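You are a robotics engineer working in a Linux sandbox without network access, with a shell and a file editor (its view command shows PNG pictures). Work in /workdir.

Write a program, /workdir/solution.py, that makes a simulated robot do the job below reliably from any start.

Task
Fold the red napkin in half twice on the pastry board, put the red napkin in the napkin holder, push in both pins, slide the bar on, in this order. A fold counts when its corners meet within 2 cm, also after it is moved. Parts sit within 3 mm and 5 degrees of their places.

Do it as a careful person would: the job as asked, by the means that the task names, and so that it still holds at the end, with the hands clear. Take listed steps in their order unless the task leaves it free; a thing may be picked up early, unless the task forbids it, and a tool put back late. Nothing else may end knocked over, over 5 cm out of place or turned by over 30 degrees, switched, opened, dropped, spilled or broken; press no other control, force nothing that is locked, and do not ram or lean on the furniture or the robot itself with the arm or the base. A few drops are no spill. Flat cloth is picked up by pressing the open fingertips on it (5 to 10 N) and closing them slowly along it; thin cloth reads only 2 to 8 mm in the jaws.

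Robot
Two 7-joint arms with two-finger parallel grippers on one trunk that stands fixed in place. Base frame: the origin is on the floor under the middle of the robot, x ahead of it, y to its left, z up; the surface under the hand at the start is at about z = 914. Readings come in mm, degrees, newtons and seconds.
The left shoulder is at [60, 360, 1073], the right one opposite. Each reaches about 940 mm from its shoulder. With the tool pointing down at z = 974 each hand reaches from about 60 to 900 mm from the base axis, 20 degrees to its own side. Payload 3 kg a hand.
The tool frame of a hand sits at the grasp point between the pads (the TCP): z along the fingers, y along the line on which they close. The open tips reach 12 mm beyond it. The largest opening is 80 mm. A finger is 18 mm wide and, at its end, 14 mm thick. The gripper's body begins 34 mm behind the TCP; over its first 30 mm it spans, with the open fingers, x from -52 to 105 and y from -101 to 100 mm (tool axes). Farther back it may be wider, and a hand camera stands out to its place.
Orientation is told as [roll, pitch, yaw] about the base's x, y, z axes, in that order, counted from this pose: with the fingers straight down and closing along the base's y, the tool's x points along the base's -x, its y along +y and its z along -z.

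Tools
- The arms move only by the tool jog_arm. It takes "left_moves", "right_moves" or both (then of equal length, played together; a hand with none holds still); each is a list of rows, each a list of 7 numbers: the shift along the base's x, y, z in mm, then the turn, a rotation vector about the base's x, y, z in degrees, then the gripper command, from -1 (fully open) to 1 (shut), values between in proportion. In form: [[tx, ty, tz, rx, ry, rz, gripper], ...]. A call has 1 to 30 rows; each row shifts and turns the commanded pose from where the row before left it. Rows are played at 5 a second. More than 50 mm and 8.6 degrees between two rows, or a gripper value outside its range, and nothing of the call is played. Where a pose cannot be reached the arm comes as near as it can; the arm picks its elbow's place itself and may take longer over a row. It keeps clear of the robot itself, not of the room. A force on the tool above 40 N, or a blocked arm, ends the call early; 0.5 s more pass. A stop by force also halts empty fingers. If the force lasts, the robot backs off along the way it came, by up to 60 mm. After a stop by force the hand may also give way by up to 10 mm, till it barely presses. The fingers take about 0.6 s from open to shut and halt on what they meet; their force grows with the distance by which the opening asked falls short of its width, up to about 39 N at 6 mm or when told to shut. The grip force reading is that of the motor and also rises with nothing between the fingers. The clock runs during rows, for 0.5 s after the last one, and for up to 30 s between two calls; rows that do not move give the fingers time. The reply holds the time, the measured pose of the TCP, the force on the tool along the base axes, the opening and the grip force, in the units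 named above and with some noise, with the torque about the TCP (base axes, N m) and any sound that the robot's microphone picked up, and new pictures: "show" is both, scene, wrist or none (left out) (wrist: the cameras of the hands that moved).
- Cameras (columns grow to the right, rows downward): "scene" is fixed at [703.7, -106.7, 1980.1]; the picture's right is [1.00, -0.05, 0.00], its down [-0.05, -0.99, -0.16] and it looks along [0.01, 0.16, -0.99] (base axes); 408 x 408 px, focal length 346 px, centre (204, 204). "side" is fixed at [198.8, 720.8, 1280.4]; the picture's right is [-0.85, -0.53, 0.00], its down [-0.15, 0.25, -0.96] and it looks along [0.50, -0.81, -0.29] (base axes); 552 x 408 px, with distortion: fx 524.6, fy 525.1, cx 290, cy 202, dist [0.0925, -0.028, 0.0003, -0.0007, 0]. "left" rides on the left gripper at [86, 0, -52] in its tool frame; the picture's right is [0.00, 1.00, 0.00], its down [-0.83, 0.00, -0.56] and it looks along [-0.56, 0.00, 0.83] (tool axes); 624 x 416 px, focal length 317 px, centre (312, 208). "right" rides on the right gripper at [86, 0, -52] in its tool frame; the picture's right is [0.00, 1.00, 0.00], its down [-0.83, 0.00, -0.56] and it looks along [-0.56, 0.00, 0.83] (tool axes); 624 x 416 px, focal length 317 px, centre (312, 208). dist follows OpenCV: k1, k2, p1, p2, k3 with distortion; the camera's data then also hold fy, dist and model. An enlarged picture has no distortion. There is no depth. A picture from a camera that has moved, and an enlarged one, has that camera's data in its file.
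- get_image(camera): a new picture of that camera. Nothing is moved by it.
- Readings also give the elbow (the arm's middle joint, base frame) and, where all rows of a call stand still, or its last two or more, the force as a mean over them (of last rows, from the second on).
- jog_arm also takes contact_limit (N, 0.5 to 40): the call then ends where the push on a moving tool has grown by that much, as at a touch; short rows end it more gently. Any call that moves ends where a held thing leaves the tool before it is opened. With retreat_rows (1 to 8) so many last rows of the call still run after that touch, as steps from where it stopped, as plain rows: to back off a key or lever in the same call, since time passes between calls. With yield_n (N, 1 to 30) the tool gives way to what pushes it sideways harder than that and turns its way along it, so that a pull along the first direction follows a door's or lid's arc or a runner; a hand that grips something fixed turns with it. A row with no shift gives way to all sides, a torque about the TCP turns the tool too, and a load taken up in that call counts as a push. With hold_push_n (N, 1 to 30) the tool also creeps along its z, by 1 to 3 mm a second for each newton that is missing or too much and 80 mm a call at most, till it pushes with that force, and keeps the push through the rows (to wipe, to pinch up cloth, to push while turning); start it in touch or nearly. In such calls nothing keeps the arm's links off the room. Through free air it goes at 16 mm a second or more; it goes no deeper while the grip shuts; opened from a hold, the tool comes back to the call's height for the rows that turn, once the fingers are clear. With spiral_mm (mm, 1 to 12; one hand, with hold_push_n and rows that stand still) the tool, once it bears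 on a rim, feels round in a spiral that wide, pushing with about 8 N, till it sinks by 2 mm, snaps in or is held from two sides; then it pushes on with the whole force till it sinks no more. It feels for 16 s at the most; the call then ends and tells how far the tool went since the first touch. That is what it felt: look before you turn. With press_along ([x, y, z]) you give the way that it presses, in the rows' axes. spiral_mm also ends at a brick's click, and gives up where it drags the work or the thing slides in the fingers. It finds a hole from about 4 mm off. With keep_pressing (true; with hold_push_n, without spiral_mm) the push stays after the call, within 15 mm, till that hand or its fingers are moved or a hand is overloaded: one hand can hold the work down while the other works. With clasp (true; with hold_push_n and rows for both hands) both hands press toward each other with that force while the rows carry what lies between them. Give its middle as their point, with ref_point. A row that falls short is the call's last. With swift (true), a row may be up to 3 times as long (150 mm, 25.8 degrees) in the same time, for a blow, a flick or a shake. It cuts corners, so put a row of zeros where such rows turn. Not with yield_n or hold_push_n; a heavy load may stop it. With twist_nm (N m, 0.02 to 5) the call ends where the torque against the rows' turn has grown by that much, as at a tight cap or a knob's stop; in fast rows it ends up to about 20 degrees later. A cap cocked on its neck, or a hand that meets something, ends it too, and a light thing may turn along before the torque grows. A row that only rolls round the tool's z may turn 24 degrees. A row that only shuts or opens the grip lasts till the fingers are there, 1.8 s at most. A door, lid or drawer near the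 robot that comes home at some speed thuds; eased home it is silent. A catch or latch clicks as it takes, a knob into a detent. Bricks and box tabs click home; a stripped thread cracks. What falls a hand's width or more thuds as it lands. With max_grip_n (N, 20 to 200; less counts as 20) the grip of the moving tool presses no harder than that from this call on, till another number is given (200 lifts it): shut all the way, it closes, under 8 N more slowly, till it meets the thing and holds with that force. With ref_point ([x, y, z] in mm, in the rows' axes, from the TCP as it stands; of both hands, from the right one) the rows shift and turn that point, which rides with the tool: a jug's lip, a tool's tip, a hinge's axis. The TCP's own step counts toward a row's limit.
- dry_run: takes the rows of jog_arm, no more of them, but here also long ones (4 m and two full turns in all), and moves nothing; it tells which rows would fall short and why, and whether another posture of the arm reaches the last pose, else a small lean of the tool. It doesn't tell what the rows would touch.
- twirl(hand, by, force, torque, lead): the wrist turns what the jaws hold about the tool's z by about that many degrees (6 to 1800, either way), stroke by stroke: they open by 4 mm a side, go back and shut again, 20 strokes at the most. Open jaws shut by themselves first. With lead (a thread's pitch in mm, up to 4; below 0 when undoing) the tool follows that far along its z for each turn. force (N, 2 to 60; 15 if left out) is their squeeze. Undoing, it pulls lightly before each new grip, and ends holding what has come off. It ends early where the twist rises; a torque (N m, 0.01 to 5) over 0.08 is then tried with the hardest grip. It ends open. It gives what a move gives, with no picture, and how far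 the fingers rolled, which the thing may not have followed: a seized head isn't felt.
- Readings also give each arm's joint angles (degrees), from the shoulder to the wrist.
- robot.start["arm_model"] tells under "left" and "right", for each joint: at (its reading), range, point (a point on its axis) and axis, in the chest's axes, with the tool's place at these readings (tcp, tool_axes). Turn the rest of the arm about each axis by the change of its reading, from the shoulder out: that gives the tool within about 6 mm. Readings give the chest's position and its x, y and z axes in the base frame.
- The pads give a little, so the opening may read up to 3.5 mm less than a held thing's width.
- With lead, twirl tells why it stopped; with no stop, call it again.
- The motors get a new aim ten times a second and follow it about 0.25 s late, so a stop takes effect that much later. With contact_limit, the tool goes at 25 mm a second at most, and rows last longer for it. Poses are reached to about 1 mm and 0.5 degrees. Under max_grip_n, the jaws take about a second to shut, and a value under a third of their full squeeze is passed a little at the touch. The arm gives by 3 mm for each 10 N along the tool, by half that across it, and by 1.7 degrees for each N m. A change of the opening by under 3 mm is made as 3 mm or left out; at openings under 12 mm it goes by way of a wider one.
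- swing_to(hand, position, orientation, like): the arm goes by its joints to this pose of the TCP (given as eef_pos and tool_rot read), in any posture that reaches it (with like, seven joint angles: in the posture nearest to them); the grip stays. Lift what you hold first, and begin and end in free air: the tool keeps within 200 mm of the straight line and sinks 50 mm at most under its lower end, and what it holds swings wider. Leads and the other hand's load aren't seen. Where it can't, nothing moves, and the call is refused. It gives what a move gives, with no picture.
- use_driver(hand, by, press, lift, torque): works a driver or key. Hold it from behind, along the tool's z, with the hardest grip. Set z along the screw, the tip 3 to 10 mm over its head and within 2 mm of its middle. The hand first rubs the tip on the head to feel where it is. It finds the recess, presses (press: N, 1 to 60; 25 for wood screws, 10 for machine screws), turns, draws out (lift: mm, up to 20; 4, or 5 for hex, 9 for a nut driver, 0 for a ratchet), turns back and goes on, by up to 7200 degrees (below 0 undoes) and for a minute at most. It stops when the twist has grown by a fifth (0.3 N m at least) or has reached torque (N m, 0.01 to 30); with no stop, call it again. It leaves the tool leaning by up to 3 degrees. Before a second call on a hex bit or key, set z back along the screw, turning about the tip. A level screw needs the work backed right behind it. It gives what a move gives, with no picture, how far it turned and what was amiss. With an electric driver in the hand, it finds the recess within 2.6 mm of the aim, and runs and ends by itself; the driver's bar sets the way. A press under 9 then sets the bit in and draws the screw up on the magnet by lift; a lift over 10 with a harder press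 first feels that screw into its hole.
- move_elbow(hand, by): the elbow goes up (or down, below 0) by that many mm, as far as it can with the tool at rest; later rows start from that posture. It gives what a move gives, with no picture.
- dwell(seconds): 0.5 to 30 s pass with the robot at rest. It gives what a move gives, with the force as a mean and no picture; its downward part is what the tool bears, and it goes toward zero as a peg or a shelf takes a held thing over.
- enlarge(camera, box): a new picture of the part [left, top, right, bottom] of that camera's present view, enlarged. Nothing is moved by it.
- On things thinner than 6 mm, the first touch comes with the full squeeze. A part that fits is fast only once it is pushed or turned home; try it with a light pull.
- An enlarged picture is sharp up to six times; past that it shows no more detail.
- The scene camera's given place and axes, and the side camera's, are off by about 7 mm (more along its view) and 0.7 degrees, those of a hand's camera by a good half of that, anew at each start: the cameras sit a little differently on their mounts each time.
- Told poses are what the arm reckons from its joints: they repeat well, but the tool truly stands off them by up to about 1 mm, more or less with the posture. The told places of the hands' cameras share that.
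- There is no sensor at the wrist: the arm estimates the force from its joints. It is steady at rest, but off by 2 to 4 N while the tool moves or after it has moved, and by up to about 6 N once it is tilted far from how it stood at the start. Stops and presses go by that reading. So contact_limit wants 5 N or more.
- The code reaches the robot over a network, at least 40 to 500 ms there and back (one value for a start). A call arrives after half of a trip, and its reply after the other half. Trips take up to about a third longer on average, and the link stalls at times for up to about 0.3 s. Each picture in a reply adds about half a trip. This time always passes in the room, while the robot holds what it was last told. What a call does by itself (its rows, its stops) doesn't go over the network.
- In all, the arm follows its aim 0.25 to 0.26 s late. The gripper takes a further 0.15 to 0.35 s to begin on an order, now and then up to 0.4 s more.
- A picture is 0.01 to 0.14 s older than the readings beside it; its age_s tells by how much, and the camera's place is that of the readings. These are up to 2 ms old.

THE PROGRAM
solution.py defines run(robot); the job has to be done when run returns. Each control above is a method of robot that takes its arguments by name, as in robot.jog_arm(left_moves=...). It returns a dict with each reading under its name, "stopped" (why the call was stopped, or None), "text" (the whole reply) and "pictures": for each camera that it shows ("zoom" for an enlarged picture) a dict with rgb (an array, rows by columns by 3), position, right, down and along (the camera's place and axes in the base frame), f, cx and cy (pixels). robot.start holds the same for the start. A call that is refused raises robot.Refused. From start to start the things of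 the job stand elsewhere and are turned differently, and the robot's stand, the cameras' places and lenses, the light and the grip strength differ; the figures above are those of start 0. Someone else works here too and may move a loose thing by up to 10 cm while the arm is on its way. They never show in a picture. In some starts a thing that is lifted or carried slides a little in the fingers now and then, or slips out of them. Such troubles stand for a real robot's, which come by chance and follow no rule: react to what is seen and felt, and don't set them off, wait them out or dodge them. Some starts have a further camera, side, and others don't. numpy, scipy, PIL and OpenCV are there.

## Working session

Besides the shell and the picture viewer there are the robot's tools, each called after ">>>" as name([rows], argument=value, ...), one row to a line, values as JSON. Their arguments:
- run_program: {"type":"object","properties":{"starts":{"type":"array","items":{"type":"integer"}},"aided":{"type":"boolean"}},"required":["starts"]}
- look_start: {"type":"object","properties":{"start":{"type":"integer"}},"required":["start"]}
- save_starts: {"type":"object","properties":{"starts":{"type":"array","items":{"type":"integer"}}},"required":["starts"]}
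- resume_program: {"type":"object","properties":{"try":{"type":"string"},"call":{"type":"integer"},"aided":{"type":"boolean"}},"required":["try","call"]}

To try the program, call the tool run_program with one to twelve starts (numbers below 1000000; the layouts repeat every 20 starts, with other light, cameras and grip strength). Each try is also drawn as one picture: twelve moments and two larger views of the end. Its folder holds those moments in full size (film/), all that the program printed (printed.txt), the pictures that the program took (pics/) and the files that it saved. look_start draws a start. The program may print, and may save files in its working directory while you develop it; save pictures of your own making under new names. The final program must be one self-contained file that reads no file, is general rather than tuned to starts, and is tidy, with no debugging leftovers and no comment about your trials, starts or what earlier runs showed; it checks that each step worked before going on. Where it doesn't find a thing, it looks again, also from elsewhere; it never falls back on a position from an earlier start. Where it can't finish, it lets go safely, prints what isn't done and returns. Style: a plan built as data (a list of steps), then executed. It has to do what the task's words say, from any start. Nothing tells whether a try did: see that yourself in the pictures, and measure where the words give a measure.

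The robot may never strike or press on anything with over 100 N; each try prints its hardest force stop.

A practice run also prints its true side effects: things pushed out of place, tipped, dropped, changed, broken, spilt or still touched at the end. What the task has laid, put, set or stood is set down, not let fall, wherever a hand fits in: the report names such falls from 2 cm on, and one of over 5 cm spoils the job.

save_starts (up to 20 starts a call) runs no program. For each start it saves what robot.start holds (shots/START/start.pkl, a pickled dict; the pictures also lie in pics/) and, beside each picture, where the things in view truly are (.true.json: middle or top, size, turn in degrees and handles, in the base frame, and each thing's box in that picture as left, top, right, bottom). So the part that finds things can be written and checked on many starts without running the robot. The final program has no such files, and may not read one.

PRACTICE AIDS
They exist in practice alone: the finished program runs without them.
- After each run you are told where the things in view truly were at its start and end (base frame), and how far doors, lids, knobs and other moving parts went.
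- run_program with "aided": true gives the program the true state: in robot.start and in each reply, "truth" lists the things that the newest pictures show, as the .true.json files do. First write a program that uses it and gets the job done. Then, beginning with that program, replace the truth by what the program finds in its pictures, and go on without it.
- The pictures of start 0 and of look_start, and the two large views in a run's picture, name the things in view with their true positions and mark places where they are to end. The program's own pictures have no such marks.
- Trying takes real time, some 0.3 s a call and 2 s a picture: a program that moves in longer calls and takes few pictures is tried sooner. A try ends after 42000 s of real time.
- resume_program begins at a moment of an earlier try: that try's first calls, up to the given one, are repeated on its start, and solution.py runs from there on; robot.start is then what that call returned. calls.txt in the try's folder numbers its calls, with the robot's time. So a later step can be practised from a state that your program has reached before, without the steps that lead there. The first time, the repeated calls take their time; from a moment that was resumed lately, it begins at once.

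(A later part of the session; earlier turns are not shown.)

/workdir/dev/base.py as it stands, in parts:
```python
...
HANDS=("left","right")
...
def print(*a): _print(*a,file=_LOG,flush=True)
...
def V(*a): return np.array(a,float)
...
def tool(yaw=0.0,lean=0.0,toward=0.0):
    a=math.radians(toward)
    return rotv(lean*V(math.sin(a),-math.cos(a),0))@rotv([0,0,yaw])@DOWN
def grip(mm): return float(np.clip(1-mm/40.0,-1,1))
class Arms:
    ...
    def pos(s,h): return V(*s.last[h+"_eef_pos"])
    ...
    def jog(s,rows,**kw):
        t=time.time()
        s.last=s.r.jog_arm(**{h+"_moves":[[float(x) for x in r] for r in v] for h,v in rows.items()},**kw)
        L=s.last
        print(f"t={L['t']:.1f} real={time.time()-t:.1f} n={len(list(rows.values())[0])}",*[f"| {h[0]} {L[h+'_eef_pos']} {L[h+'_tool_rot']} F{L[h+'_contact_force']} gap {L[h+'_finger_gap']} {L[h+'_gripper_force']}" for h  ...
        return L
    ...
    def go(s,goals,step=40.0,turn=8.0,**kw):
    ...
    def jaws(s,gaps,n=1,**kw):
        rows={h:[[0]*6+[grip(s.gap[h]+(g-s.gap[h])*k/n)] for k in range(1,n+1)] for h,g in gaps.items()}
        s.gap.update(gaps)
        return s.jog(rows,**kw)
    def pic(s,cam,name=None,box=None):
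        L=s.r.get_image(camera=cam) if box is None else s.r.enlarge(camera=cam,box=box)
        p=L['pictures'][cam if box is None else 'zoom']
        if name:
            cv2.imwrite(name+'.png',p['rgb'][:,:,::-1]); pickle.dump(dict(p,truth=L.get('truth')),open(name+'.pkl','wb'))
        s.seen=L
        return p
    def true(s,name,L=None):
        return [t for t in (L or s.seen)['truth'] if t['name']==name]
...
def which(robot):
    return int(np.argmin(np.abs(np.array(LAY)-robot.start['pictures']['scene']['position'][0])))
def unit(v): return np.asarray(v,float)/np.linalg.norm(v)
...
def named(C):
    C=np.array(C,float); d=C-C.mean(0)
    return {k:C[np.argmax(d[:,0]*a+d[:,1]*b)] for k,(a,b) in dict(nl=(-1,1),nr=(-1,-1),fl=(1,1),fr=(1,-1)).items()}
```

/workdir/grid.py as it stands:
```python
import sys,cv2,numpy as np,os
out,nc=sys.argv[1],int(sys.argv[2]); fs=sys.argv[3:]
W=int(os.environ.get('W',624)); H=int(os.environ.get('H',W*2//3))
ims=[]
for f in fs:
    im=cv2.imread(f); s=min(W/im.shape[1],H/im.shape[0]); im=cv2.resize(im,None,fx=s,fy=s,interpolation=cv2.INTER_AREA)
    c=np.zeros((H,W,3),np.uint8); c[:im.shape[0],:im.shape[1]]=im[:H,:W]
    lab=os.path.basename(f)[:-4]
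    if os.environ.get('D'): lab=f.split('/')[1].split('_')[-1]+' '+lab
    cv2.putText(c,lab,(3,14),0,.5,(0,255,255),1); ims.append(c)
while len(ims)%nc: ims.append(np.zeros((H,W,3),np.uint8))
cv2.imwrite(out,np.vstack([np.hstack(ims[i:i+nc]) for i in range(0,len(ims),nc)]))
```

>>> run_program(starts=[3,5,10,13,15,17], aided=true)

```text
start 3: the program ran to its end; ended at 130 s after 80 calls; force stops 0; side effects: none; picture: runs/004_start3/film.png
truly, at the start (base frame, mm): red napkin middle [757.0, 26.0, 928.0], its own corners [[609.0, 171.0, 927.0], [607.0, -110.0, 927.0], [902.0, -123.0, 927.0], [907.0, 171.0, 927.0]], 98% lying open; pastry board top [743.0, 17.0, 926.0], turned -89.0 degrees; napkin holder top [690.0, -300.0, 922.0], turned 0.0 degrees; weight bar middle [683.0, 328.0, 923.0], turned -3.0 degrees; brass pin middle [636.0, 402.0, 946.0], turned -103.0 degrees; brass pin middle [685.0, 391.0, 946.0], turned -103.0 degrees; napkin holder middle [690.0, -300.0, 927.0], turned 0.0 degrees; pastry board middle [743.0, 17.0, 920.0], turned -89.0 degrees; bottle stopper middle [661.0, 253.0, 924.0], turned -174.0 degrees; pin block middle [661.0, 397.0, 924.0], turned -13.0 degrees; cutlery drawer middle [736.0, -255.0, 786.0], slid to 0.0 (shut 0.0, open 380.0)
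truly, at the end (base frame, mm): red napkin middle [694.0, 34.0, 927.0], its own corners [[552.0, 160.0, 926.0], [564.0, -79.0, 926.0], [837.0, -121.0, 927.0], [845.0, 177.0, 927.0]], 94% lying open; pastry board top [743.0, 17.0, 926.0], turned -89.0 degrees; napkin holder top [690.0, -300.0, 922.0], turned 0.0 degrees; weight bar middle [683.0, 328.0, 923.0], turned -3.0 degrees; brass pin middle [636.0, 402.0, 946.0], turned -103.0 degrees; brass pin middle [685.0, 391.0, 946.0], turned -103.0 degrees; bottle stopper middle [661.0, 253.0, 924.0], turned -174.0 degrees; pastry board middle [743.0, 17.0, 920.0], turned -89.0 degrees; napkin holder middle [690.0, -300.0, 927.0], turned 0.0 degrees; towel drawer middle [737.0, 172.0, 787.0], slid to 0.0 (shut 0.0, open 380.0); pin block middle [661.0, 397.0, 924.0], turned -13.0 degrees; cutlery drawer middle [736.0, -255.0, 786.0], slid to 0.0 (shut 0.0, open 380.0)
truly, parts that move: cutlery drawer slides from 0 (shut) to 380 (open) mm: 0 at the start, 0 to 0 on the way, 0 at the end; towel drawer slides from 0 (shut) to 380 (open) mm: 0 at the start, 0 to 0 on the way, 0 at the end; wrap drawer slides from 0 (shut) to 380 (open) mm: 0 at the start, 0 to 0 on the way, 0 at the end

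start 5: the program ran to its end; ended at 126 s after 80 calls; force stops 0; side effects: none; picture: runs/004_start5/film.png
truly, at the start (base frame, mm): red napkin middle [722.0, 29.0, 928.0], its own corners [[573.0, 172.0, 927.0], [573.0, -108.0, 927.0], [869.0, -119.0, 927.0], [871.0, 175.0, 927.0]], 96% lying open; pastry board top [730.0, 24.0, 926.0], turned -93.0 degrees; napkin holder top [690.0, -300.0, 922.0], turned 0.0 degrees; weight bar middle [722.0, 313.0, 923.0], turned 5.0 degrees; brass pin middle [602.0, 401.0, 946.0], turned -60.0 degrees; brass pin middle [646.0, 426.0, 946.0], turned -60.0 degrees; pin block middle [624.0, 414.0, 924.0], turned 30.0 degrees; bottle stopper middle [661.0, 253.0, 924.0], turned -174.0 degrees; napkin holder middle [690.0, -300.0, 927.0], turned 0.0 degrees; pastry board middle [730.0, 24.0, 920.0], turned -93.0 degrees
truly, at the end (base frame, mm): red napkin middle [644.0, 11.0, 925.0], its own corners [[498.0, 148.0, 912.0], [541.0, -98.0, 917.0], [791.0, -139.0, 927.0], [789.0, 160.0, 927.0]], 95% lying open; pastry board top [733.0, 23.0, 926.0], turned -93.0 degrees; napkin holder top [690.0, -300.0, 922.0], turned 0.0 degrees; weight bar middle [722.0, 313.0, 923.0], turned 5.0 degrees; brass pin middle [602.0, 401.0, 946.0], turned -60.0 degrees; brass pin middle [646.0, 426.0, 946.0], turned -60.0 degrees; bottle stopper middle [661.0, 253.0, 924.0], turned -174.0 degrees; pastry board middle [733.0, 23.0, 920.0], turned -93.0 degrees; napkin holder middle [690.0, -300.0, 927.0], turned 0.0 degrees; towel drawer middle [737.0, 172.0, 787.0], slid to 0.0 (shut 0.0, open 380.0); pin block middle [624.0, 414.0, 924.0], turned 30.0 degrees; cutlery drawer middle [736.0, -255.0, 786.0],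 slid to 0.0 (shut 0.0, open 380.0)
truly, parts that move: towel drawer slides from 0 (shut) to 380 (open) mm: 0 at the start, 0 to 0 on the way, 0 at the end; cutlery drawer slides from 0 (shut) to 380 (open) mm: 0 at the start, 0 to 0 on the way, 0 at the end; wrap drawer slides from 0 (shut) to 380 (open) mm: 0 at the start, 0 to 0 on the way, 0 at the end

start 10: the program ran to its end; ended at 158 s after 80 calls; force stops 0; side effects: none; picture: runs/004_start10/film.png
truly, at the start (base frame, mm): red napkin middle [727.0, 42.0, 928.0], its own corners [[573.0, 181.0, 927.0], [582.0, -100.0, 927.0], [879.0, -100.0, 927.0], [871.0, 193.0, 927.0]], 98% lying open; pastry board top [730.0, 17.0, 926.0], turned -88.0 degrees; napkin holder top [690.0, -300.0, 922.0], turned 0.0 degrees; weight bar middle [749.0, 328.0, 923.0], turned 0.0 degrees; brass pin middle [622.0, 393.0, 946.0], turned -83.0 degrees; brass pin middle [671.0, 399.0, 946.0], turned -83.0 degrees; bottle stopper middle [661.0, 254.0, 924.0], turned -174.0 degrees; pin block middle [647.0, 396.0, 924.0], turned 7.0 degrees; napkin holder middle [690.0, -300.0, 927.0], turned 0.0 degrees
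truly, at the end (base frame, mm): red napkin middle [652.0, 43.0, 925.0], its own corners [[538.0, 204.0, 919.0], [489.0, -69.0, 897.0], [766.0, -133.0, 927.0], [827.0, 160.0, 927.0]], 96% lying open; pastry board top [734.0, 18.0, 926.0], turned -87.0 degrees; napkin holder top [690.0, -300.0, 922.0], turned 0.0 degrees; weight bar middle [749.0, 328.0, 923.0], turned 0.0 degrees; brass pin middle [622.0, 393.0, 946.0], turned -83.0 degrees; brass pin middle [671.0, 399.0, 946.0], turned -83.0 degrees; bottle stopper middle [661.0, 254.0, 924.0], turned -174.0 degrees; pastry board middle [734.0, 18.0, 920.0], turned -87.0 degrees; pin block middle [647.0, 396.0, 924.0], turned 7.0 degrees; towel drawer middle [737.0, 172.0, 787.0], slid to 0.0 (shut 0.0, open 380.0); napkin holder middle [690.0, -300.0, 927.0], turned 0.0 degrees; cutlery drawer middle [736.0, -255.0, 786.0], slid to 0.0 (shut 0.0, open 380.0); wrap drawer middle [740.0, 527.0, 789.0], slid to 0.0 (shut 0.0, open 380.0)
truly, parts that move: towel drawer slides from 0 (shut) to 380 (open) mm: 0 at the start, 0 to 0 on the way, 0 at the end; cutlery drawer slides from 0 (shut) to 380 (open) mm: 0 at the start, 0 to 0 on the way, 0 at the end; wrap drawer slides from 0 (shut) to 380 (open) mm: 0 at the start, 0 to 0 on the way, 0 at the end

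start 13: the program ran to its end; ended at 148 s after 80 calls; force stops 0; side effects: none; picture: runs/004_start13/film.png
truly, at the start (base frame, mm): red napkin middle [744.0, -12.0, 928.0], its own corners [[596.0, 133.0, 927.0], [593.0, -148.0, 927.0], [889.0, -161.0, 927.0], [894.0, 132.0, 927.0]], 99% lying open; pastry board top [763.0, -20.0, 926.0], turned -87.0 degrees; napkin holder top [690.0, -350.0, 922.0], turned 0.0 degrees; weight bar middle [701.0, 270.0, 923.0], turned 5.0 degrees; brass pin middle [646.0, 379.0, 946.0], turned -100.0 degrees; brass pin middle [696.0, 371.0, 946.0], turned -100.0 degrees; napkin holder middle [690.0, -350.0, 927.0], turned 0.0 degrees; bottle stopper middle [661.0, 203.0, 924.0], turned -174.0 degrees; pin block middle [671.0, 375.0, 924.0], turned -10.0 degrees; pastry board middle [763.0, -20.0, 920.0], turned -87.0 degrees; cutlery drawer middle [736.0, -305.0, 786.0], slid to 0.0 (shut 0.0, open 380.0)
truly, at the end (base frame, mm): red napkin middle [695.0, 0.0, 926.0], its own corners [[578.0, 159.0, 927.0], [538.0, -113.0, 922.0], [810.0, -175.0, 927.0], [868.0, 119.0, 927.0]], 96% lying open; pastry board top [763.0, -20.0, 926.0], turned -87.0 degrees; napkin holder top [690.0, -350.0, 922.0], turned 0.0 degrees; weight bar middle [701.0, 270.0, 923.0], turned 5.0 degrees; brass pin middle [646.0, 379.0, 946.0], turned -100.0 degrees; brass pin middle [696.0, 371.0, 946.0], turned -100.0 degrees; bottle stopper middle [661.0, 203.0, 924.0], turned -174.0 degrees; pastry board middle [763.0, -20.0, 920.0], turned -87.0 degrees; towel drawer middle [737.0, 122.0, 787.0], slid to 0.0 (shut 0.0, open 380.0); pin block middle [671.0, 375.0, 924.0], turned -10.0 degrees; napkin holder middle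 [690.0, -350.0, 927.0], turned 0.0 degrees; cutlery drawer middle [736.0, -305.0, 786.0], slid to 0.0 (shut 0.0, open 380.0); wrap drawer middle [740.0, 477.0, 789.0], slid to 0.0 (shut 0.0, open 380.0)
truly, parts that move: cutlery drawer slides from 0 (shut) to 380 (open) mm: 0 at the start, 0 to 0 on the way, 0 at the end; towel drawer slides from 0 (shut) to 380 (open) mm: 0 at the start, 0 to 0 on the way, 0 at the end; wrap drawer slides from 0 (shut) to 380 (open) mm: 0 at the start, 0 to 0 on the way, 0 at the end

start 15: the program ran to its end; ended at 115 s after 80 calls; force stops 0; side effects: none; picture: runs/004_start15/film.png
truly, at the start (base frame, mm): red napkin middle [731.0, 3.0, 928.0], its own corners [[590.0, 155.0, 927.0], [574.0, -126.0, 927.0], [869.0, -153.0, 927.0], [888.0, 140.0, 927.0]], 97% lying open; pastry board top [754.0, 20.0, 926.0], turned -90.0 degrees; napkin holder top [690.0, -300.0, 922.0], turned 0.0 degrees; weight bar middle [713.0, 332.0, 923.0], turned -2.0 degrees; brass pin middle [668.0, 390.0, 946.0], turned -91.0 degrees; brass pin middle [718.0, 389.0, 946.0], turned -91.0 degrees; napkin holder middle [690.0, -300.0, 927.0], turned 0.0 degrees; bottle stopper middle [661.0, 253.0, 924.0], turned -174.0 degrees; pin block middle [693.0, 390.0, 924.0], turned -1.0 degrees; pastry board middle [754.0, 20.0, 920.0], turned -90.0 degrees
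truly, at the end (base frame, mm): red napkin middle [676.0, 34.0, 926.0], its own corners [[574.0, 164.0, 927.0], [499.0, -56.0, 915.0], [779.0, -150.0, 927.0], [853.0, 139.0, 927.0]], 94% lying open; pastry board top [754.0, 20.0, 926.0], turned -90.0 degrees; napkin holder top [690.0, -300.0, 922.0], turned 0.0 degrees; weight bar middle [713.0, 332.0, 923.0], turned -2.0 degrees; brass pin middle [668.0, 390.0, 946.0], turned -91.0 degrees; brass pin middle [718.0, 389.0, 946.0], turned -91.0 degrees; bottle stopper middle [661.0, 253.0, 924.0], turned -174.0 degrees; pastry board middle [754.0, 20.0, 920.0], turned -90.0 degrees; towel drawer middle [737.0, 172.0, 787.0], slid to 0.0 (shut 0.0, open 380.0); pin block middle [693.0, 390.0, 924.0], turned -1.0 degrees; napkin holder middle [690.0, -300.0, 927.0], turned 0.0 degrees; cutlery drawer middle [736.0, -255.0, 786.0], slid to 0.0 (shut 0.0, open 380.0)
truly, parts that move: towel drawer slides from 0 (shut) to 380 (open) mm: 0 at the start, 0 to 0 on the way, 0 at the end; cutlery drawer slides from 0 (shut) to 380 (open) mm: 0 at the start, 0 to 0 on the way, 0 at the end; wrap drawer slides from 0 (shut) to 380 (open) mm: 0 at the start, 0 to 0 on the way, 0 at the end

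start 17: the program ran to its end; ended at 151 s after 80 calls; force stops 0; side effects: none; picture: runs/004_start17/film.png
truly, at the start (base frame, mm): red napkin middle [758.0, 42.0, 927.0], its own corners [[606.0, 182.0, 927.0], [612.0, -99.0, 927.0], [908.0, -103.0, 927.0], [904.0, 191.0, 927.0]], 98% lying open; pastry board top [742.0, 14.0, 926.0], turned -91.0 degrees; napkin holder top [690.0, -300.0, 922.0], turned 0.0 degrees; weight bar middle [728.0, 302.0, 923.0], turned 1.0 degrees; brass pin middle [608.0, 382.0, 946.0], turned -66.0 degrees; brass pin middle [654.0, 402.0, 946.0], turned -66.0 degrees; bottle stopper middle [661.0, 253.0, 924.0], turned -174.0 degrees; pin block middle [631.0, 392.0, 924.0], turned 24.0 degrees; napkin holder middle [690.0, -300.0, 927.0], turned 0.0 degrees; pastry board middle [742.0, 14.0, 920.0], turned -91.0 degrees
truly, at the end (base frame, mm): red napkin middle [697.0, 44.0, 927.0], its own corners [[554.0, 181.0, 926.0], [553.0, -92.0, 931.0], [843.0, -107.0, 927.0], [845.0, 192.0, 927.0]], 97% lying open; pastry board top [742.0, 14.0, 926.0], turned -91.0 degrees; napkin holder top [690.0, -300.0, 922.0], turned 0.0 degrees; weight bar middle [728.0, 302.0, 923.0], turned 1.0 degrees; brass pin middle [608.0, 382.0, 946.0], turned -66.0 degrees; brass pin middle [654.0, 402.0, 946.0], turned -66.0 degrees; bottle stopper middle [661.0, 253.0, 924.0], turned -174.0 degrees; pastry board middle [742.0, 14.0, 920.0], turned -91.0 degrees; pin block middle [631.0, 392.0, 924.0], turned 24.0 degrees; towel drawer middle [737.0, 172.0, 787.0], slid to 0.0 (shut 0.0, open 380.0); napkin holder middle [690.0, -300.0, 927.0], turned 0.0 degrees; cutlery drawer middle [736.0, -255.0, 786.0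], slid to 0.0 (shut 0.0, open 380.0)
truly, parts that move: towel drawer slides from 0 (shut) to 380 (open) mm: 0 at the start, 0 to 0 on the way, 0 at the end; cutlery drawer slides from 0 (shut) to 380 (open) mm: 0 at the start, 0 to 0 on the way, 0 at the end; wrap drawer slides from 0 (shut) to 380 (open) mm: 0 at the start, 0 to 0 on the way, 0 at the end
```

```bash
cd /workdir; for d in runs/004_*; do head -1 $d/log.txt; grep RES $d/log.txt; tail -1 $d/log.txt; done
```

```text
start 10 1798706075.53223
RES slow 7 (-45, 36, 17, 17) T=3.4 [(1.8, 22.3, [-16, 17, -4], [-1, 2, 11]), (0.0, 16.2, [-30, -18, -33], [-8, -3, 0])]
RES slow 7 (0, 36, 9, 24) T=7.3 [(2.2, 21.6, [-10, 12, -23], [-2, 3, -8]), (4.7, 7.0, [0, -9, -26], [-5, 14, 0])]
RES slow 7 (-90, 36, 24, 9) T=7.5 [(1.8, 2.9, [-5, 12, -21], [9, 8, 0]), (2.5, 2.1, [-16, -1, -22], [-9, -4, 2])]
RES slow 7 (45, 36, 20, 20) T=7.5 [(0.0, 17.4, [-38, 8, -34], [-14, -12, -3]), (2.2, 22.2, [-4, -4, -24], [-6, -1, -1])]
RES slow 7 (-45, 28, 14, 14) T=6.9 [(2.2, 22.1, [-14, 15, -2], [-3, 7, 9]), (0.0, 17.3, [-39, -6, -42], [-18, 5, -12])]
RES slow 7 (0, 28, 9, 20) T=8.4 [(0.7, 0.0, [-17, 28, -33], [-6, 8, -9]), (0.0, 17.3, [-8, -19, -30], [-14, 0, 3])]
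RES slow 7 (45, 40, 10, 10) T=8.6 [(1.8, 3.2, [0, 0, 2], [-7, 9, -11]), (0.7, 0.1, [-40, 13, -40], [-24, 22, -6])]
RES slow 7 (0, 46, 9, 29) T=8.3 [(0.0, 17.2, [-20, 27, -40], [-11, -2, 3]), (2.2, 22.1, [-12, -15, -14], [-9, -2, -16])]
1798707464.1158817
start 13 1798706077.298136
RES creep 7 (-45, 36, 17, 17) T=9.3 [(2.2, 5.0, [-17, 17, -3], [-1, 2, 10]), (0.0, 0.0, [-29, -19, -33], [-7, -3, 0])]
RES creep 7 (0, 36, 9, 24) T=6.1 [(2.0, 43.2, [-9, 11, -25], [0, 5, -9]), (0.0, 32.8, [-24, -4, -29], [-10, 25, 3])]
RES creep 7 (-90, 36, 24, 9) T=8.9 [(1.8, 5.4, [-3, 13, -23], [10, 9, 8]), (2.0, 4.3, [-9, -7, -24], [-8, -5, -15])]
RES creep 7 (45, 36, 20, 20) T=9.0 [(0.0, 33.0, [-31, 20, -35], [-8, -1, -9]), (0.0, 33.1, [-34, -21, -45], [-6, -5, 0])]
RES creep 7 (-45, 28, 14, 14) T=3.1 [(2.0, 43.2, [-14, 14, -3], [0, 7, 9]), (0.0, 33.5, [-34, 3, -43], [-12, 15, 2])]
RES creep 7 (0, 28, 9, 20) T=7.3 [(0.0, 33.3, [-12, 32, -35], [0, 11, -9]), (0.0, 33.3, [-20, -15, -30], [-2, 3, 0])]
RES creep 7 (45, 40, 10, 10) T=9.1 [(0.7, 0.1, [-29, 5, -34], [-16, -7, 0]), (1.5, 42.9, [4, -3, -5], [4, -2, 4])]
RES creep 7 (0, 46, 9, 29) T=4.2 [(2.0, 43.2, [-7, 10, -22], [-3, 0, 0]), (1.1, 42.8, [-3, -22, -16], [-14, 7, 1])]
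1798707377.478581
start 15 1798706079.3268065
RES one+ 5 (-45, 36, 17, 17) T=2.4 [(2.0, 28.0, [-17, 17, -6], [0, 4, 8]), (0.0, 31.6, [-36, -13, -36], [-11, 0, -1])]
RES one+ 5 (0, 36, 9, 24) T=6.3 [(2.0, 32.7, [-8, 10, -24], [1, 5, -6]), (0.0, 28.3, [-24, -6, -36], [-8, 16, -1])]
RES one+ 5 (-90, 36, 24, 9) T=2.8 [(1.6, 40.7, [0, 15, -13], [5, 9, -2]), (0.0, 27.7, [-42, -4, -46], [-11, 1, -10])]
RES one+ 5 (45, 36, 20, 20) T=2.4 [(0.0, 31.1, [-30, 13, -36], [-8, -10, 0]), (0.0, 30.1, [-42, -23, -45], [-14, -7, 0])]
RES one+ 5 (-45, 28, 14, 14) T=6.1 [(2.0, 16.7, [-13, 14, -2], [2, 8, 19]), (0.0, 30.6, [-27, 5, -36], [-5, 16, 0])]
RES one+ 5 (0, 28, 9, 20) T=6.2 [(1.6, 12.4, [-14, 3, -21], [-14, -6, -10]), (0.0, 28.8, [-24, -10, -34], [-4, 7, 0])]
RES one+ 5 (45, 40, 10, 10) T=2.4 [(1.6, 40.8, [7, 15, 17], [-1, 23, 9]), (0.0, 32.1, [-29, 10, -42], [-12, 16, 0])]
RES one+ 5 (0, 46, 9, 29) T=3.0 [(2.0, 36.4, [-6, 0, -13], [-1, -24, -18]), (0.0, 25.6, [-31, -2, -34], [-10, 21, 0])]
1798706976.735132
start 17 1798706078.0949569
RES ten 7 (-45, 36, 17, 17) T=9.1 [(1.8, 38.8, [-17, 18, -4], [-2, 1, 11]), (0.0, 30.3, [-31, -18, -34], [-8, -2, 0])]
RES ten 7 (0, 36, 9, 24) T=9.2 [(4.6, 7.6, [-10, 14, -17], [-6, -7, -8]), (2.1, 9.1, [-12, -9, -22], [-7, 9, 0])]
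RES ten 7 (-90, 36, 24, 9) T=8.3 [(1.5, 27.0, [-2, 13, -21], [-2, 5, 5]), (2.1, 25.9, [-10, -4, -23], [-4, -1, 0])]
RES ten 7 (45, 36, 20, 20) T=5.8 [(0.0, 30.4, [-35, 15, -33], [-9, -4, -7]), (2.0, 38.3, [-3, -8, -23], [-5, 0, 0])]
RES ten 7 (-45, 28, 14, 14) T=10.2 [(1.8, 39.1, [-14, 15, -3], [-5, 3, 8]), (0.0, 31.2, [-32, -9, -33], [-15, -3, 1])]
RES ten 7 (0, 28, 9, 20) T=2.7 [(0.0, 5.2, [-25, 20, -36], [-10, 0, -7]), (0.0, 22.6, [-17, -23, -36], [0, -3, 0])]
RES ten 7 (45, 40, 10, 10) T=7.9 [(1.5, 39.4, [2, 3, -2], [-11, 4, 3]), (1.8, 7.1, [2, -2, 6], [-4, 3, 13])]
RES ten 7 (0, 46, 9, 29) T=7.9 [(2.0, 38.5, [-8, 14, -21], [-7, -3, -6]), (4.3, 5.2, [-12, -14, -30], [-16, 4, -10])]
1798707467.5454478
start 3 1798706075.4544246
RES one 7 (-45, 36, 17, 17) T=5.7 [(1.8, 27.9, [-17, 17, -6], [-1, 2, 9]), (0.0, 9.6, [-32, -18, -34], [-8, -3, 0])]
RES one 7 (0, 36, 9, 24) T=5.6 [(2.1, 11.7, [-10, 5, -27], [0, 7, -8]), (0.0, 10.0, [-22, -9, -34], [-7, 12, 0])]
RES one 7 (-90, 36, 24, 9) T=5.7 [(1.6, 17.4, [-2, 9, -21], [-3, -2, 5]), (1.3, 33.9, [-12, 2, -22], [10, 0, 0])]
RES one 7 (45, 36, 20, 20) T=5.6 [(0.0, 11.1, [-35, 13, -34], [-11, -6, -6]), (2.9, 10.8, [-7, -2, -20], [-4, -2, 0])]
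RES one 7 (-45, 28, 14, 14) T=5.7 [(2.1, 12.5, [-14, 14, -3], [-4, 3, 10]), (0.0, 0.1, [-30, -6, -34], [-10, 5, 0])]
RES one 7 (0, 28, 9, 20) T=5.7 [(0.5, 0.1, [-32, 14, -32], [-17, -7, -9]), (2.1, 6.6, [5, -18, -20], [-7, -9, 3])]
RES one 7 (45, 40, 10, 10) T=5.6 [(1.8, 33.6, [-4, -5, 1], [-7, -2, 11]), (2.6, 3.9, [-5, 5, -6], [-12, 8, -3])]
RES one 7 (0, 46, 9, 29) T=5.7 [(2.3, 7.8, [-20, 10, -19], [-14, -6, -13]), (5.7, 3.9, [-2, -5, -34], [-5, 20, -1])]
1798707254.1151173
start 5 1798706077.0816088
RES one 10 (-45, 36, 17, 17) T=1.9 [(2.1, 23.0, [-19, 18, -6], [1, 4, 8]), (0.0, 32.8, [-33, -15, -33], [-10, 0, 0])]
RES one 10 (0, 36, 9, 24) T=6.2 [(0.0, 32.3, [-24, 6, -29], [-10, -13, -5]), (1.8, 27.1, [-10, -8, -25], [0, -8, 0])]
RES one 10 (-90, 36, 24, 9) T=1.9 [(1.4, 32.5, [-8, 8, -18], [-4, -2, 3]), (1.4, 41.8, [-12, 2, -22], [15, 2, 0])]
RES one 10 (45, 36, 20, 20) T=5.7 [(0.0, 32.3, [-42, 17, -44], [-15, -1, -18]), (2.1, 20.1, [-18, -2, -29], [-12, 5, 0])]
RES one 10 (-45, 28, 14, 14) T=5.7 [(0.0, 30.5, [-33, 11, -41], [-12, 8, 4]), (0.0, 0.0, [-26, -18, -34], [-24, 4, -1])]
RES one 10 (0, 28, 9, 20) T=5.7 [(0.0, 0.1, [-22, 12, -26], [-10, -10, 0]), (1.8, 42.3, [3, -15, -28], [-1, -1, -1])]
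RES one 10 (45, 40, 10, 10) T=1.3 [(0.0, 31.9, [-35, 0, -52], [-14, -8, 1]), (2.3, 42.2, [-4, -6, -18], [2, -2, 1])]
RES one 10 (0, 46, 9, 29) T=5.7 [(1.8, 34.6, [-14, 13, -22], [-11, -2, -8]), (1.6, 39.3, [-1, -14, -34], [-2, 10, -9])]
1798707256.0269706
```

```bash
cd /workdir; sed -n 2,10p runs/004_start10/log.txt | cut -c1-220; F=""; for s in 3 17; do for n in p1 p2 p3 p7 q2 q3; do F="$F runs/004_start$s/${n}_left.png"; done; done; D=1 W=330 python3 grid.py v/g.png 6 $F
```

```text
t=2.5 real=5.1 n=8 | l [590.6, 163.8, 986.7] [0.1, 0.3, -45.0] F[1.5, 1.2, -0.2] gap 35.6 0.1 | r [599.2, -82.7, 987.2] [0.1, 0.0, 45.0] F[0.7, 0.1, -0.9] gap 35.6 0.0 
t=3.8 real=5.0 n=2 | l [590.2, 165.4, 944.0] [0.0, -0.3, -44.9] F[0.7, -0.4, -0.5] gap 35.6 0.1 | r [598.0, -83.6, 944.0] [0.1, -0.1, 44.9] F[0.6, 0.1, -0.7] gap 35.6 0.0 
t=5.5 real=9.1 n=4 | l [590.4, 165.2, 939.0] [0.0, -0.5, -44.9] F[-0.3, 1.8, 8.4] gap 35.6 0.0 | r [598.0, -83.4, 939.7] [0.0, -0.3, 44.9] F[-2.0, -1.9, 6.7] gap 35.6 0.0 
t=8.9 real=30.7 n=7 | l [590.9, 165.2, 939.1] [-0.2, -0.5, -45.0] F[-1.1, -0.6, 7.8] gap 2.2 22.1 | r [598.3, -82.3, 939.8] [-0.2, -0.3, 44.9] F[0.8, 1.3, 6.1] gap 0.0 15.6 
t=10.1 real=9.0 n=2 | l [596.5, 165.4, 960.5] [-0.3, -0.3, -45.0] F[-0.6, 0.8, -0.9] gap 1.8 22.3 | r [604.1, -83.5, 959.8] [0.0, -0.1, 44.9] F[0.0, 0.0, -1.6] gap 0.0 16.2 
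t=11.8 real=9.3 n=2 | l [588.2, 165.2, 942.8] [-0.3, -0.3, -44.9] F[0.2, -0.3, -0.3] gap 1.8 22.0 | r [595.4, -83.6, 942.2] [-0.1, 0.0, 44.9] F[1.2, 0.7, -0.9] gap 0.0 15.4 
t=13.4 real=9.6 n=1 | l [588.5, 165.2, 943.0] [-0.3, -0.3, -44.9] F[0.5, -0.3, -0.3] gap 44.3 0.0 | r [595.6, -83.6, 942.3] [-0.1, 0.0, 44.9] F[1.1, 0.4, -1.1] gap 43.6 0.1 
t=14.8 real=3.8 n=3 | l [588.7, 165.7, 992.8] [-0.3, -0.3, -44.9] F[0.8, -0.4, -1.4] gap 44.3 0.1 | r [596.0, -83.5, 992.8] [-0.1, -0.1, 44.9] F[1.1, 0.3, -2.0] gap 43.6 0.1 
RES slow 7 (-45, 36, 17, 17) T=3.4 [(1.8, 22.3, [-16, 17, -4], [-1, 2, 11]), (0.0, 16.2, [-30, -18, -33], [-8, -3, 0])]
```

View /workdir/v/g.png

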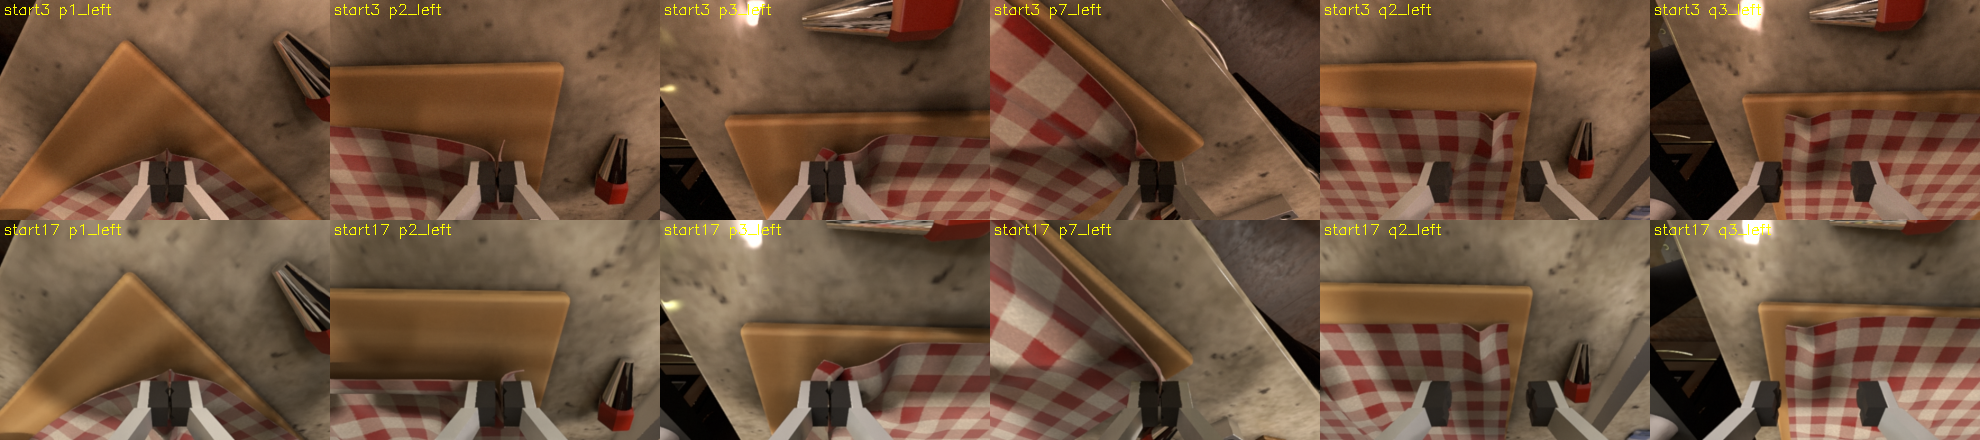

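```bash
cd /workdir; cat > dev/e4.py <<'E'
Z=V(0,0,1)
def shut(A,op,mode):
    for h in HANDS: A.gap[h]=0
    kw={}
    if mode=='one': rows=[[0]*6+[1]]*2
    elif mode=='max': rows=[[0]*6+[1]]*2; kw=dict(max_grip_n=38)
    elif mode=='steps': rows=[[0]*6+[grip(g)] for g in list(np.arange(op-4,11.9,-4))+[0,0]]
    elif mode=='half':
        A.jog({h:[[0]*6+[grip(14)]] for h in HANDS},hold_push_n=7)
        rows=[[0]*6+[1]]*2
    return A.jog({h:rows for h in HANDS},**kw)
def run(robot):
    A=Arms(robot); A.cams=robot.start['pictures']; s=which(robot); print('start',s,time.time())
    mode,F={3:('one',7),9:('max',7),17:('steps',7),4:('half',7)}[s]
    C=named(A.true('red napkin',robot.start)[0]['own_corners'])
    i=0
    for yaw,op,ia,ib,roll in [(45,44,10,10,0),(45,44,10,10,2),(0,50,9,31,0),(-90,50,31,9,0),(-90,44,12,9,0),(0,44,9,12,0)]:
        P={};R0={}; i+=1
        for h,sg in zip(HANDS,(1,-1)):
            o='r' if h=='left' else 'l'
            a,b=C['n'+h[0]],C['f'+h[0]]
            u=unit(b-a); w=unit(C['n'+o]-a)
            P[h]=a+u*ia+w*ib; P[h][2]=927
            R0[h]=tool(yaw*sg,roll,-45*sg); A.gap[h]=op
        A.go({h:(P[h]+Z*50,R0[h]) for h in HANDS})
        A.go({h:(P[h]+Z*17,R0[h]) for h in HANDS},step=25)
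        kw=dict(hold_push_n=F,press_along=[0,0,-1])
        A.jaws({h:op for h in HANDS},n=4,**kw)
        print('TQ',[A.last[h+'_wrist_torque'] for h in HANDS])
        t0=A.last['t']
        shut(A,op,mode); t1=A.last['t']
        A.go({h:(A.pos(h)+V(10,0,22),None) for h in HANDS},step=15)
        L=A.last
        A.pic('right',f'p{i}_right'); C1=named(A.true('red napkin')[0]['own_corners'])
        A.go({h:(A.pos(h)+V(-8,0,-12),None) for h in HANDS},step=15)
        A.jaws({h:44 for h in HANDS})
        A.go({h:(A.pos(h)+Z*40,None) for h in HANDS},step=20)
        A.pic('right',f'q{i}_right'); C2=named(A.true('red napkin')[0]['own_corners'])
        print('RES',mode,F,(yaw,op,ia,ib,roll),f'T={t1-t0:.1f}',[(L[h+'_finger_gap'],L[h+'_gripper_force'],(C1['n'+h[0]]-L[h+'_eef_pos']).round().astype(int).tolist(),(C2['n'+h[0]]-C['n'+h[0]]).astype(int).tolist()) for h in HANDS])
        C=C2
    print(time.time())
E
cat dev/base.py dev/e4.py > solution.py
```

```text
(no output)
```

>>> run_program(starts=[3,9,17,4], aided=true)

```text
start 3: the program ran to its end; ended at 84 s after 60 calls; force stops 0; side effects: none; picture: runs/005_start3/film.png
truly, at the start (base frame, mm): red napkin middle [757.0, 26.0, 928.0], its own corners [[609.0, 171.0, 927.0], [607.0, -110.0, 927.0], [902.0, -123.0, 927.0], [907.0, 171.0, 927.0]], 98% lying open; pastry board top [743.0, 17.0, 926.0], turned -89.0 degrees; napkin holder top [690.0, -300.0, 922.0], turned 0.0 degrees; weight bar middle [683.0, 328.0, 923.0], turned -3.0 degrees; brass pin middle [636.0, 402.0, 946.0], turned -103.0 degrees; brass pin middle [685.0, 391.0, 946.0], turned -103.0 degrees; napkin holder middle [690.0, -300.0, 927.0], turned 0.0 degrees; pastry board middle [743.0, 17.0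, 920.0], turned -89.0 degrees; bottle stopper middle [661.0, 253.0, 924.0], turned -174.0 degrees; pin block middle [661.0, 397.0, 924.0], turned -13.0 degrees; cutlery drawer middle [736.0, -255.0, 786.0], slid to 0.0 (shut 0.0, open 380.0)
truly, at the end (base frame, mm): red napkin middle [704.0, 41.0, 929.0], its own corners [[615.0, 174.0, 927.0], [611.0, -86.0, 927.0], [847.0, -108.0, 927.0], [844.0, 191.0, 927.0]], 87% lying open; pastry board top [751.0, 16.0, 926.0], turned -89.0 degrees; napkin holder top [690.0, -300.0, 922.0], turned 0.0 degrees; weight bar middle [683.0, 328.0, 923.0], turned -3.0 degrees; brass pin middle [636.0, 402.0, 946.0], turned -103.0 degrees; brass pin middle [685.0, 391.0, 946.0], turned -103.0 degrees; bottle stopper middle [661.0, 253.0, 924.0], turned -174.0 degrees; pastry board middle [751.0, 16.0, 920.0], turned -89.0 degrees; towel drawer middle [737.0, 172.0, 787.0], slid to 0.0 (shut 0.0, open 380.0); pin block middle [661.0, 397.0, 924.0], turned -13.0 degrees; napkin holder middle [690.0, -300.0, 927.0], turned 0.0 degrees; cutlery drawer middle [736.0, -255.0, 786.0], slid to 0.0 (shut 0.0, open 380.0); wrap drawer middle [740.0, 527.0, 789.0], slid to 0.0 (shut 0.0, open 380.0)
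truly, parts that move: cutlery drawer slides from 0 (shut) to 380 (open) mm: 0 at the start, 0 to 0 on the way, 0 at the end; towel drawer slides from 0 (shut) to 380 (open) mm: 0 at the start, 0 to 0 on the way, 0 at the end; wrap drawer slides from 0 (shut) to 380 (open) mm: 0 at the start, 0 to 0 on the way, 0 at the end

start 9: the program ran to its end; ended at 102 s after 60 calls; force stops 0; side effects: none; picture: runs/005_start9/film.png
truly, at the start (base frame, mm): red napkin middle [746.0, 9.0, 928.0], its own corners [[603.0, 159.0, 927.0], [591.0, -122.0, 927.0], [887.0, -144.0, 927.0], [901.0, 149.0, 926.0]], 98% lying open; pastry board top [714.0, 13.0, 926.0], turned -91.0 degrees; napkin holder top [690.0, -300.0, 922.0], turned 0.0 degrees; weight bar middle [822.0, 307.0, 923.0], turned 4.0 degrees; brass pin middle [677.0, 406.0, 946.0], turned -117.0 degrees; brass pin middle [722.0, 383.0, 946.0], turned -117.0 degrees; napkin holder middle [690.0, -300.0, 927.0], turned 0.0 degrees; pastry board middle [714.0, 13.0, 920.0], turned -91.0 degrees; cutlery drawer middle [736.0, -255.0, 786.0], slid to 0.0 (shut 0.0, open 380.0)
truly, at the end (base frame, mm): red napkin middle [689.0, 8.0, 929.0], its own corners [[581.0, 160.0, 936.0], [612.0, -84.0, 933.0], [815.0, -152.0, 927.0], [838.0, 147.0, 927.0]], 86% lying open; pastry board top [726.0, 24.0, 926.0], turned -91.0 degrees; napkin holder top [690.0, -300.0, 922.0], turned 0.0 degrees; weight bar middle [822.0, 307.0, 923.0], turned 4.0 degrees; brass pin middle [677.0, 406.0, 946.0], turned -117.0 degrees; brass pin middle [722.0, 383.0, 946.0], turned -117.0 degrees; bottle stopper middle [661.0, 253.0, 924.0], turned -174.0 degrees; pastry board middle [726.0, 24.0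, 920.0], turned -91.0 degrees; napkin holder middle [690.0, -300.0, 927.0], turned 0.0 degrees; towel drawer middle [737.0, 172.0, 787.0], slid to 0.0 (shut 0.0, open 380.0); pin block middle [699.0, 394.0, 924.0], turned -27.0 degrees; cutlery drawer middle [736.0, -255.0, 786.0], slid to 0.0 (shut 0.0, open 380.0)
truly, parts that move: cutlery drawer slides from 0 (shut) to 380 (open) mm: 0 at the start, 0 to 0 on the way, 0 at the end; towel drawer slides from 0 (shut) to 380 (open) mm: 0 at the start, 0 to 0 on the way, 0 at the end; wrap drawer slides from 0 (shut) to 380 (open) mm: 0 at the start, 0 to 0 on the way, 0 at the end

start 17: the program ran to its end; ended at 122 s after 60 calls; force stops 0; side effects: none; picture: runs/005_start17/film.png
truly, at the start (base frame, mm): red napkin middle [758.0, 42.0, 927.0], its own corners [[606.0, 182.0, 927.0], [612.0, -99.0, 927.0], [908.0, -103.0, 927.0], [904.0, 191.0, 927.0]], 98% lying open; pastry board top [742.0, 14.0, 926.0], turned -91.0 degrees; napkin holder top [690.0, -300.0, 922.0], turned 0.0 degrees; weight bar middle [728.0, 302.0, 923.0], turned 1.0 degrees; brass pin middle [608.0, 382.0, 946.0], turned -66.0 degrees; brass pin middle [654.0, 402.0, 946.0], turned -66.0 degrees; bottle stopper middle [661.0, 253.0, 924.0], turned -174.0 degrees; pin block middle [631.0, 392.0, 924.0], turned 24.0 degrees; napkin holder middle [690.0, -300.0, 927.0], turned 0.0 degrees; pastry board middle [742.0, 14.0, 920.0], turned -91.0 degrees
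truly, at the end (base frame, mm): red napkin middle [694.0, 49.0, 926.0], its own corners [[546.0, 192.0, 915.0], [556.0, -95.0, 932.0], [845.0, -97.0, 927.0], [836.0, 202.0, 925.0]], 96% lying open; pastry board top [747.0, 11.0, 926.0], turned -92.0 degrees; napkin holder top [690.0, -300.0, 922.0], turned 0.0 degrees; weight bar middle [728.0, 302.0, 923.0], turned 1.0 degrees; brass pin middle [608.0, 382.0, 946.0], turned -66.0 degrees; brass pin middle [654.0, 402.0, 946.0], turned -66.0 degrees; bottle stopper middle [661.0, 253.0, 924.0], turned -174.0 degrees; pastry board middle [747.0, 11.0, 920.0], turned -92.0 degrees; pin block middle [631.0, 392.0, 924.0], turned 24.0 degrees; towel drawer middle [737.0, 172.0, 787.0], slid to 0.0 (shut 0.0, open 380.0); napkin holder middle [690.0, -300.0, 927.0], turned 0.0 degrees; cutlery drawer middle [736.0, -255.0, 786.0], slid to 0.0 (shut 0.0, open 380.0); wrap drawer middle [740.0, 527.0, 789.0], slid to 0.0 (shut 0.0, open 380.0)
truly, parts that move: towel drawer slides from 0 (shut) to 380 (open) mm: 0 at the start, 0 to 0 on the way, 0 at the end; cutlery drawer slides from 0 (shut) to 380 (open) mm: 0 at the start, 0 to 0 on the way, 0 at the end; wrap drawer slides from 0 (shut) to 380 (open) mm: 0 at the start, 0 to 0 on the way, 0 at the end

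start 4: the program ran to its end; ended at 102 s after 66 calls; force stops 0; side effects: none; picture: runs/005_start4/film.png
truly, at the start (base frame, mm): red napkin middle [714.0, 8.0, 928.0], its own corners [[561.0, 148.0, 927.0], [568.0, -133.0, 927.0], [864.0, -136.0, 926.0], [859.0, 158.0, 927.0]], 98% lying open; pastry board top [716.0, 43.0, 926.0], turned -91.0 degrees; napkin holder top [690.0, -300.0, 922.0], turned 0.0 degrees; weight bar middle [689.0, 304.0, 923.0], turned 2.0 degrees; brass pin middle [613.0, 409.0, 946.0], turned -127.0 degrees; brass pin middle [654.0, 379.0, 946.0], turned -127.0 degrees; bottle stopper middle [661.0, 253.0, 924.0], turned -174.0 degrees; pin block middle [634.0, 394.0, 924.0], turned -37.0 degrees; napkin holder middle [690.0, -300.0, 927.0], turned 0.0 degrees; pastry board middle [716.0, 43.0, 920.0], turned -91.0 degrees
truly, at the end (base frame, mm): red napkin middle [651.0, 3.0, 925.0], its own corners [[507.0, 124.0, 883.0], [577.0, -136.0, 927.0], [817.0, -126.0, 927.0], [776.0, 171.0, 927.0]], 94% lying open; pastry board top [728.0, 33.0, 926.0], turned -91.0 degrees; napkin holder top [690.0, -300.0, 922.0], turned 0.0 degrees; weight bar middle [689.0, 304.0, 923.0], turned 2.0 degrees; brass pin middle [613.0, 409.0, 946.0], turned -127.0 degrees; brass pin middle [654.0, 379.0, 946.0], turned -127.0 degrees; bottle stopper middle [661.0, 253.0, 924.0], turned -174.0 degrees; napkin holder middle [690.0, -300.0, 927.0], turned 0.0 degrees; pastry board middle [728.0, 33.0, 920.0], turned -91.0 degrees; cutlery drawer middle [736.0, -255.0, 786.0], slid to 0.0 (shut 0.0, open 380.0); towel drawer middle [737.0, 172.0, 787.0], slid to 0.0 (shut 0.0, open 380.0); pin block middle [634.0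, 394.0, 924.0], turned -37.0 degrees
truly, parts that move: towel drawer slides from 0 (shut) to 380 (open) mm: 0 at the start, 0 to 0 on the way, 0 at the end; cutlery drawer slides from 0 (shut) to 380 (open) mm: 0 at the start, 0 to 0 on the way, 0 at the end; wrap drawer slides from 0 (shut) to 380 (open) mm: 0 at the start, 0 to 0 on the way, 0 at the end
```

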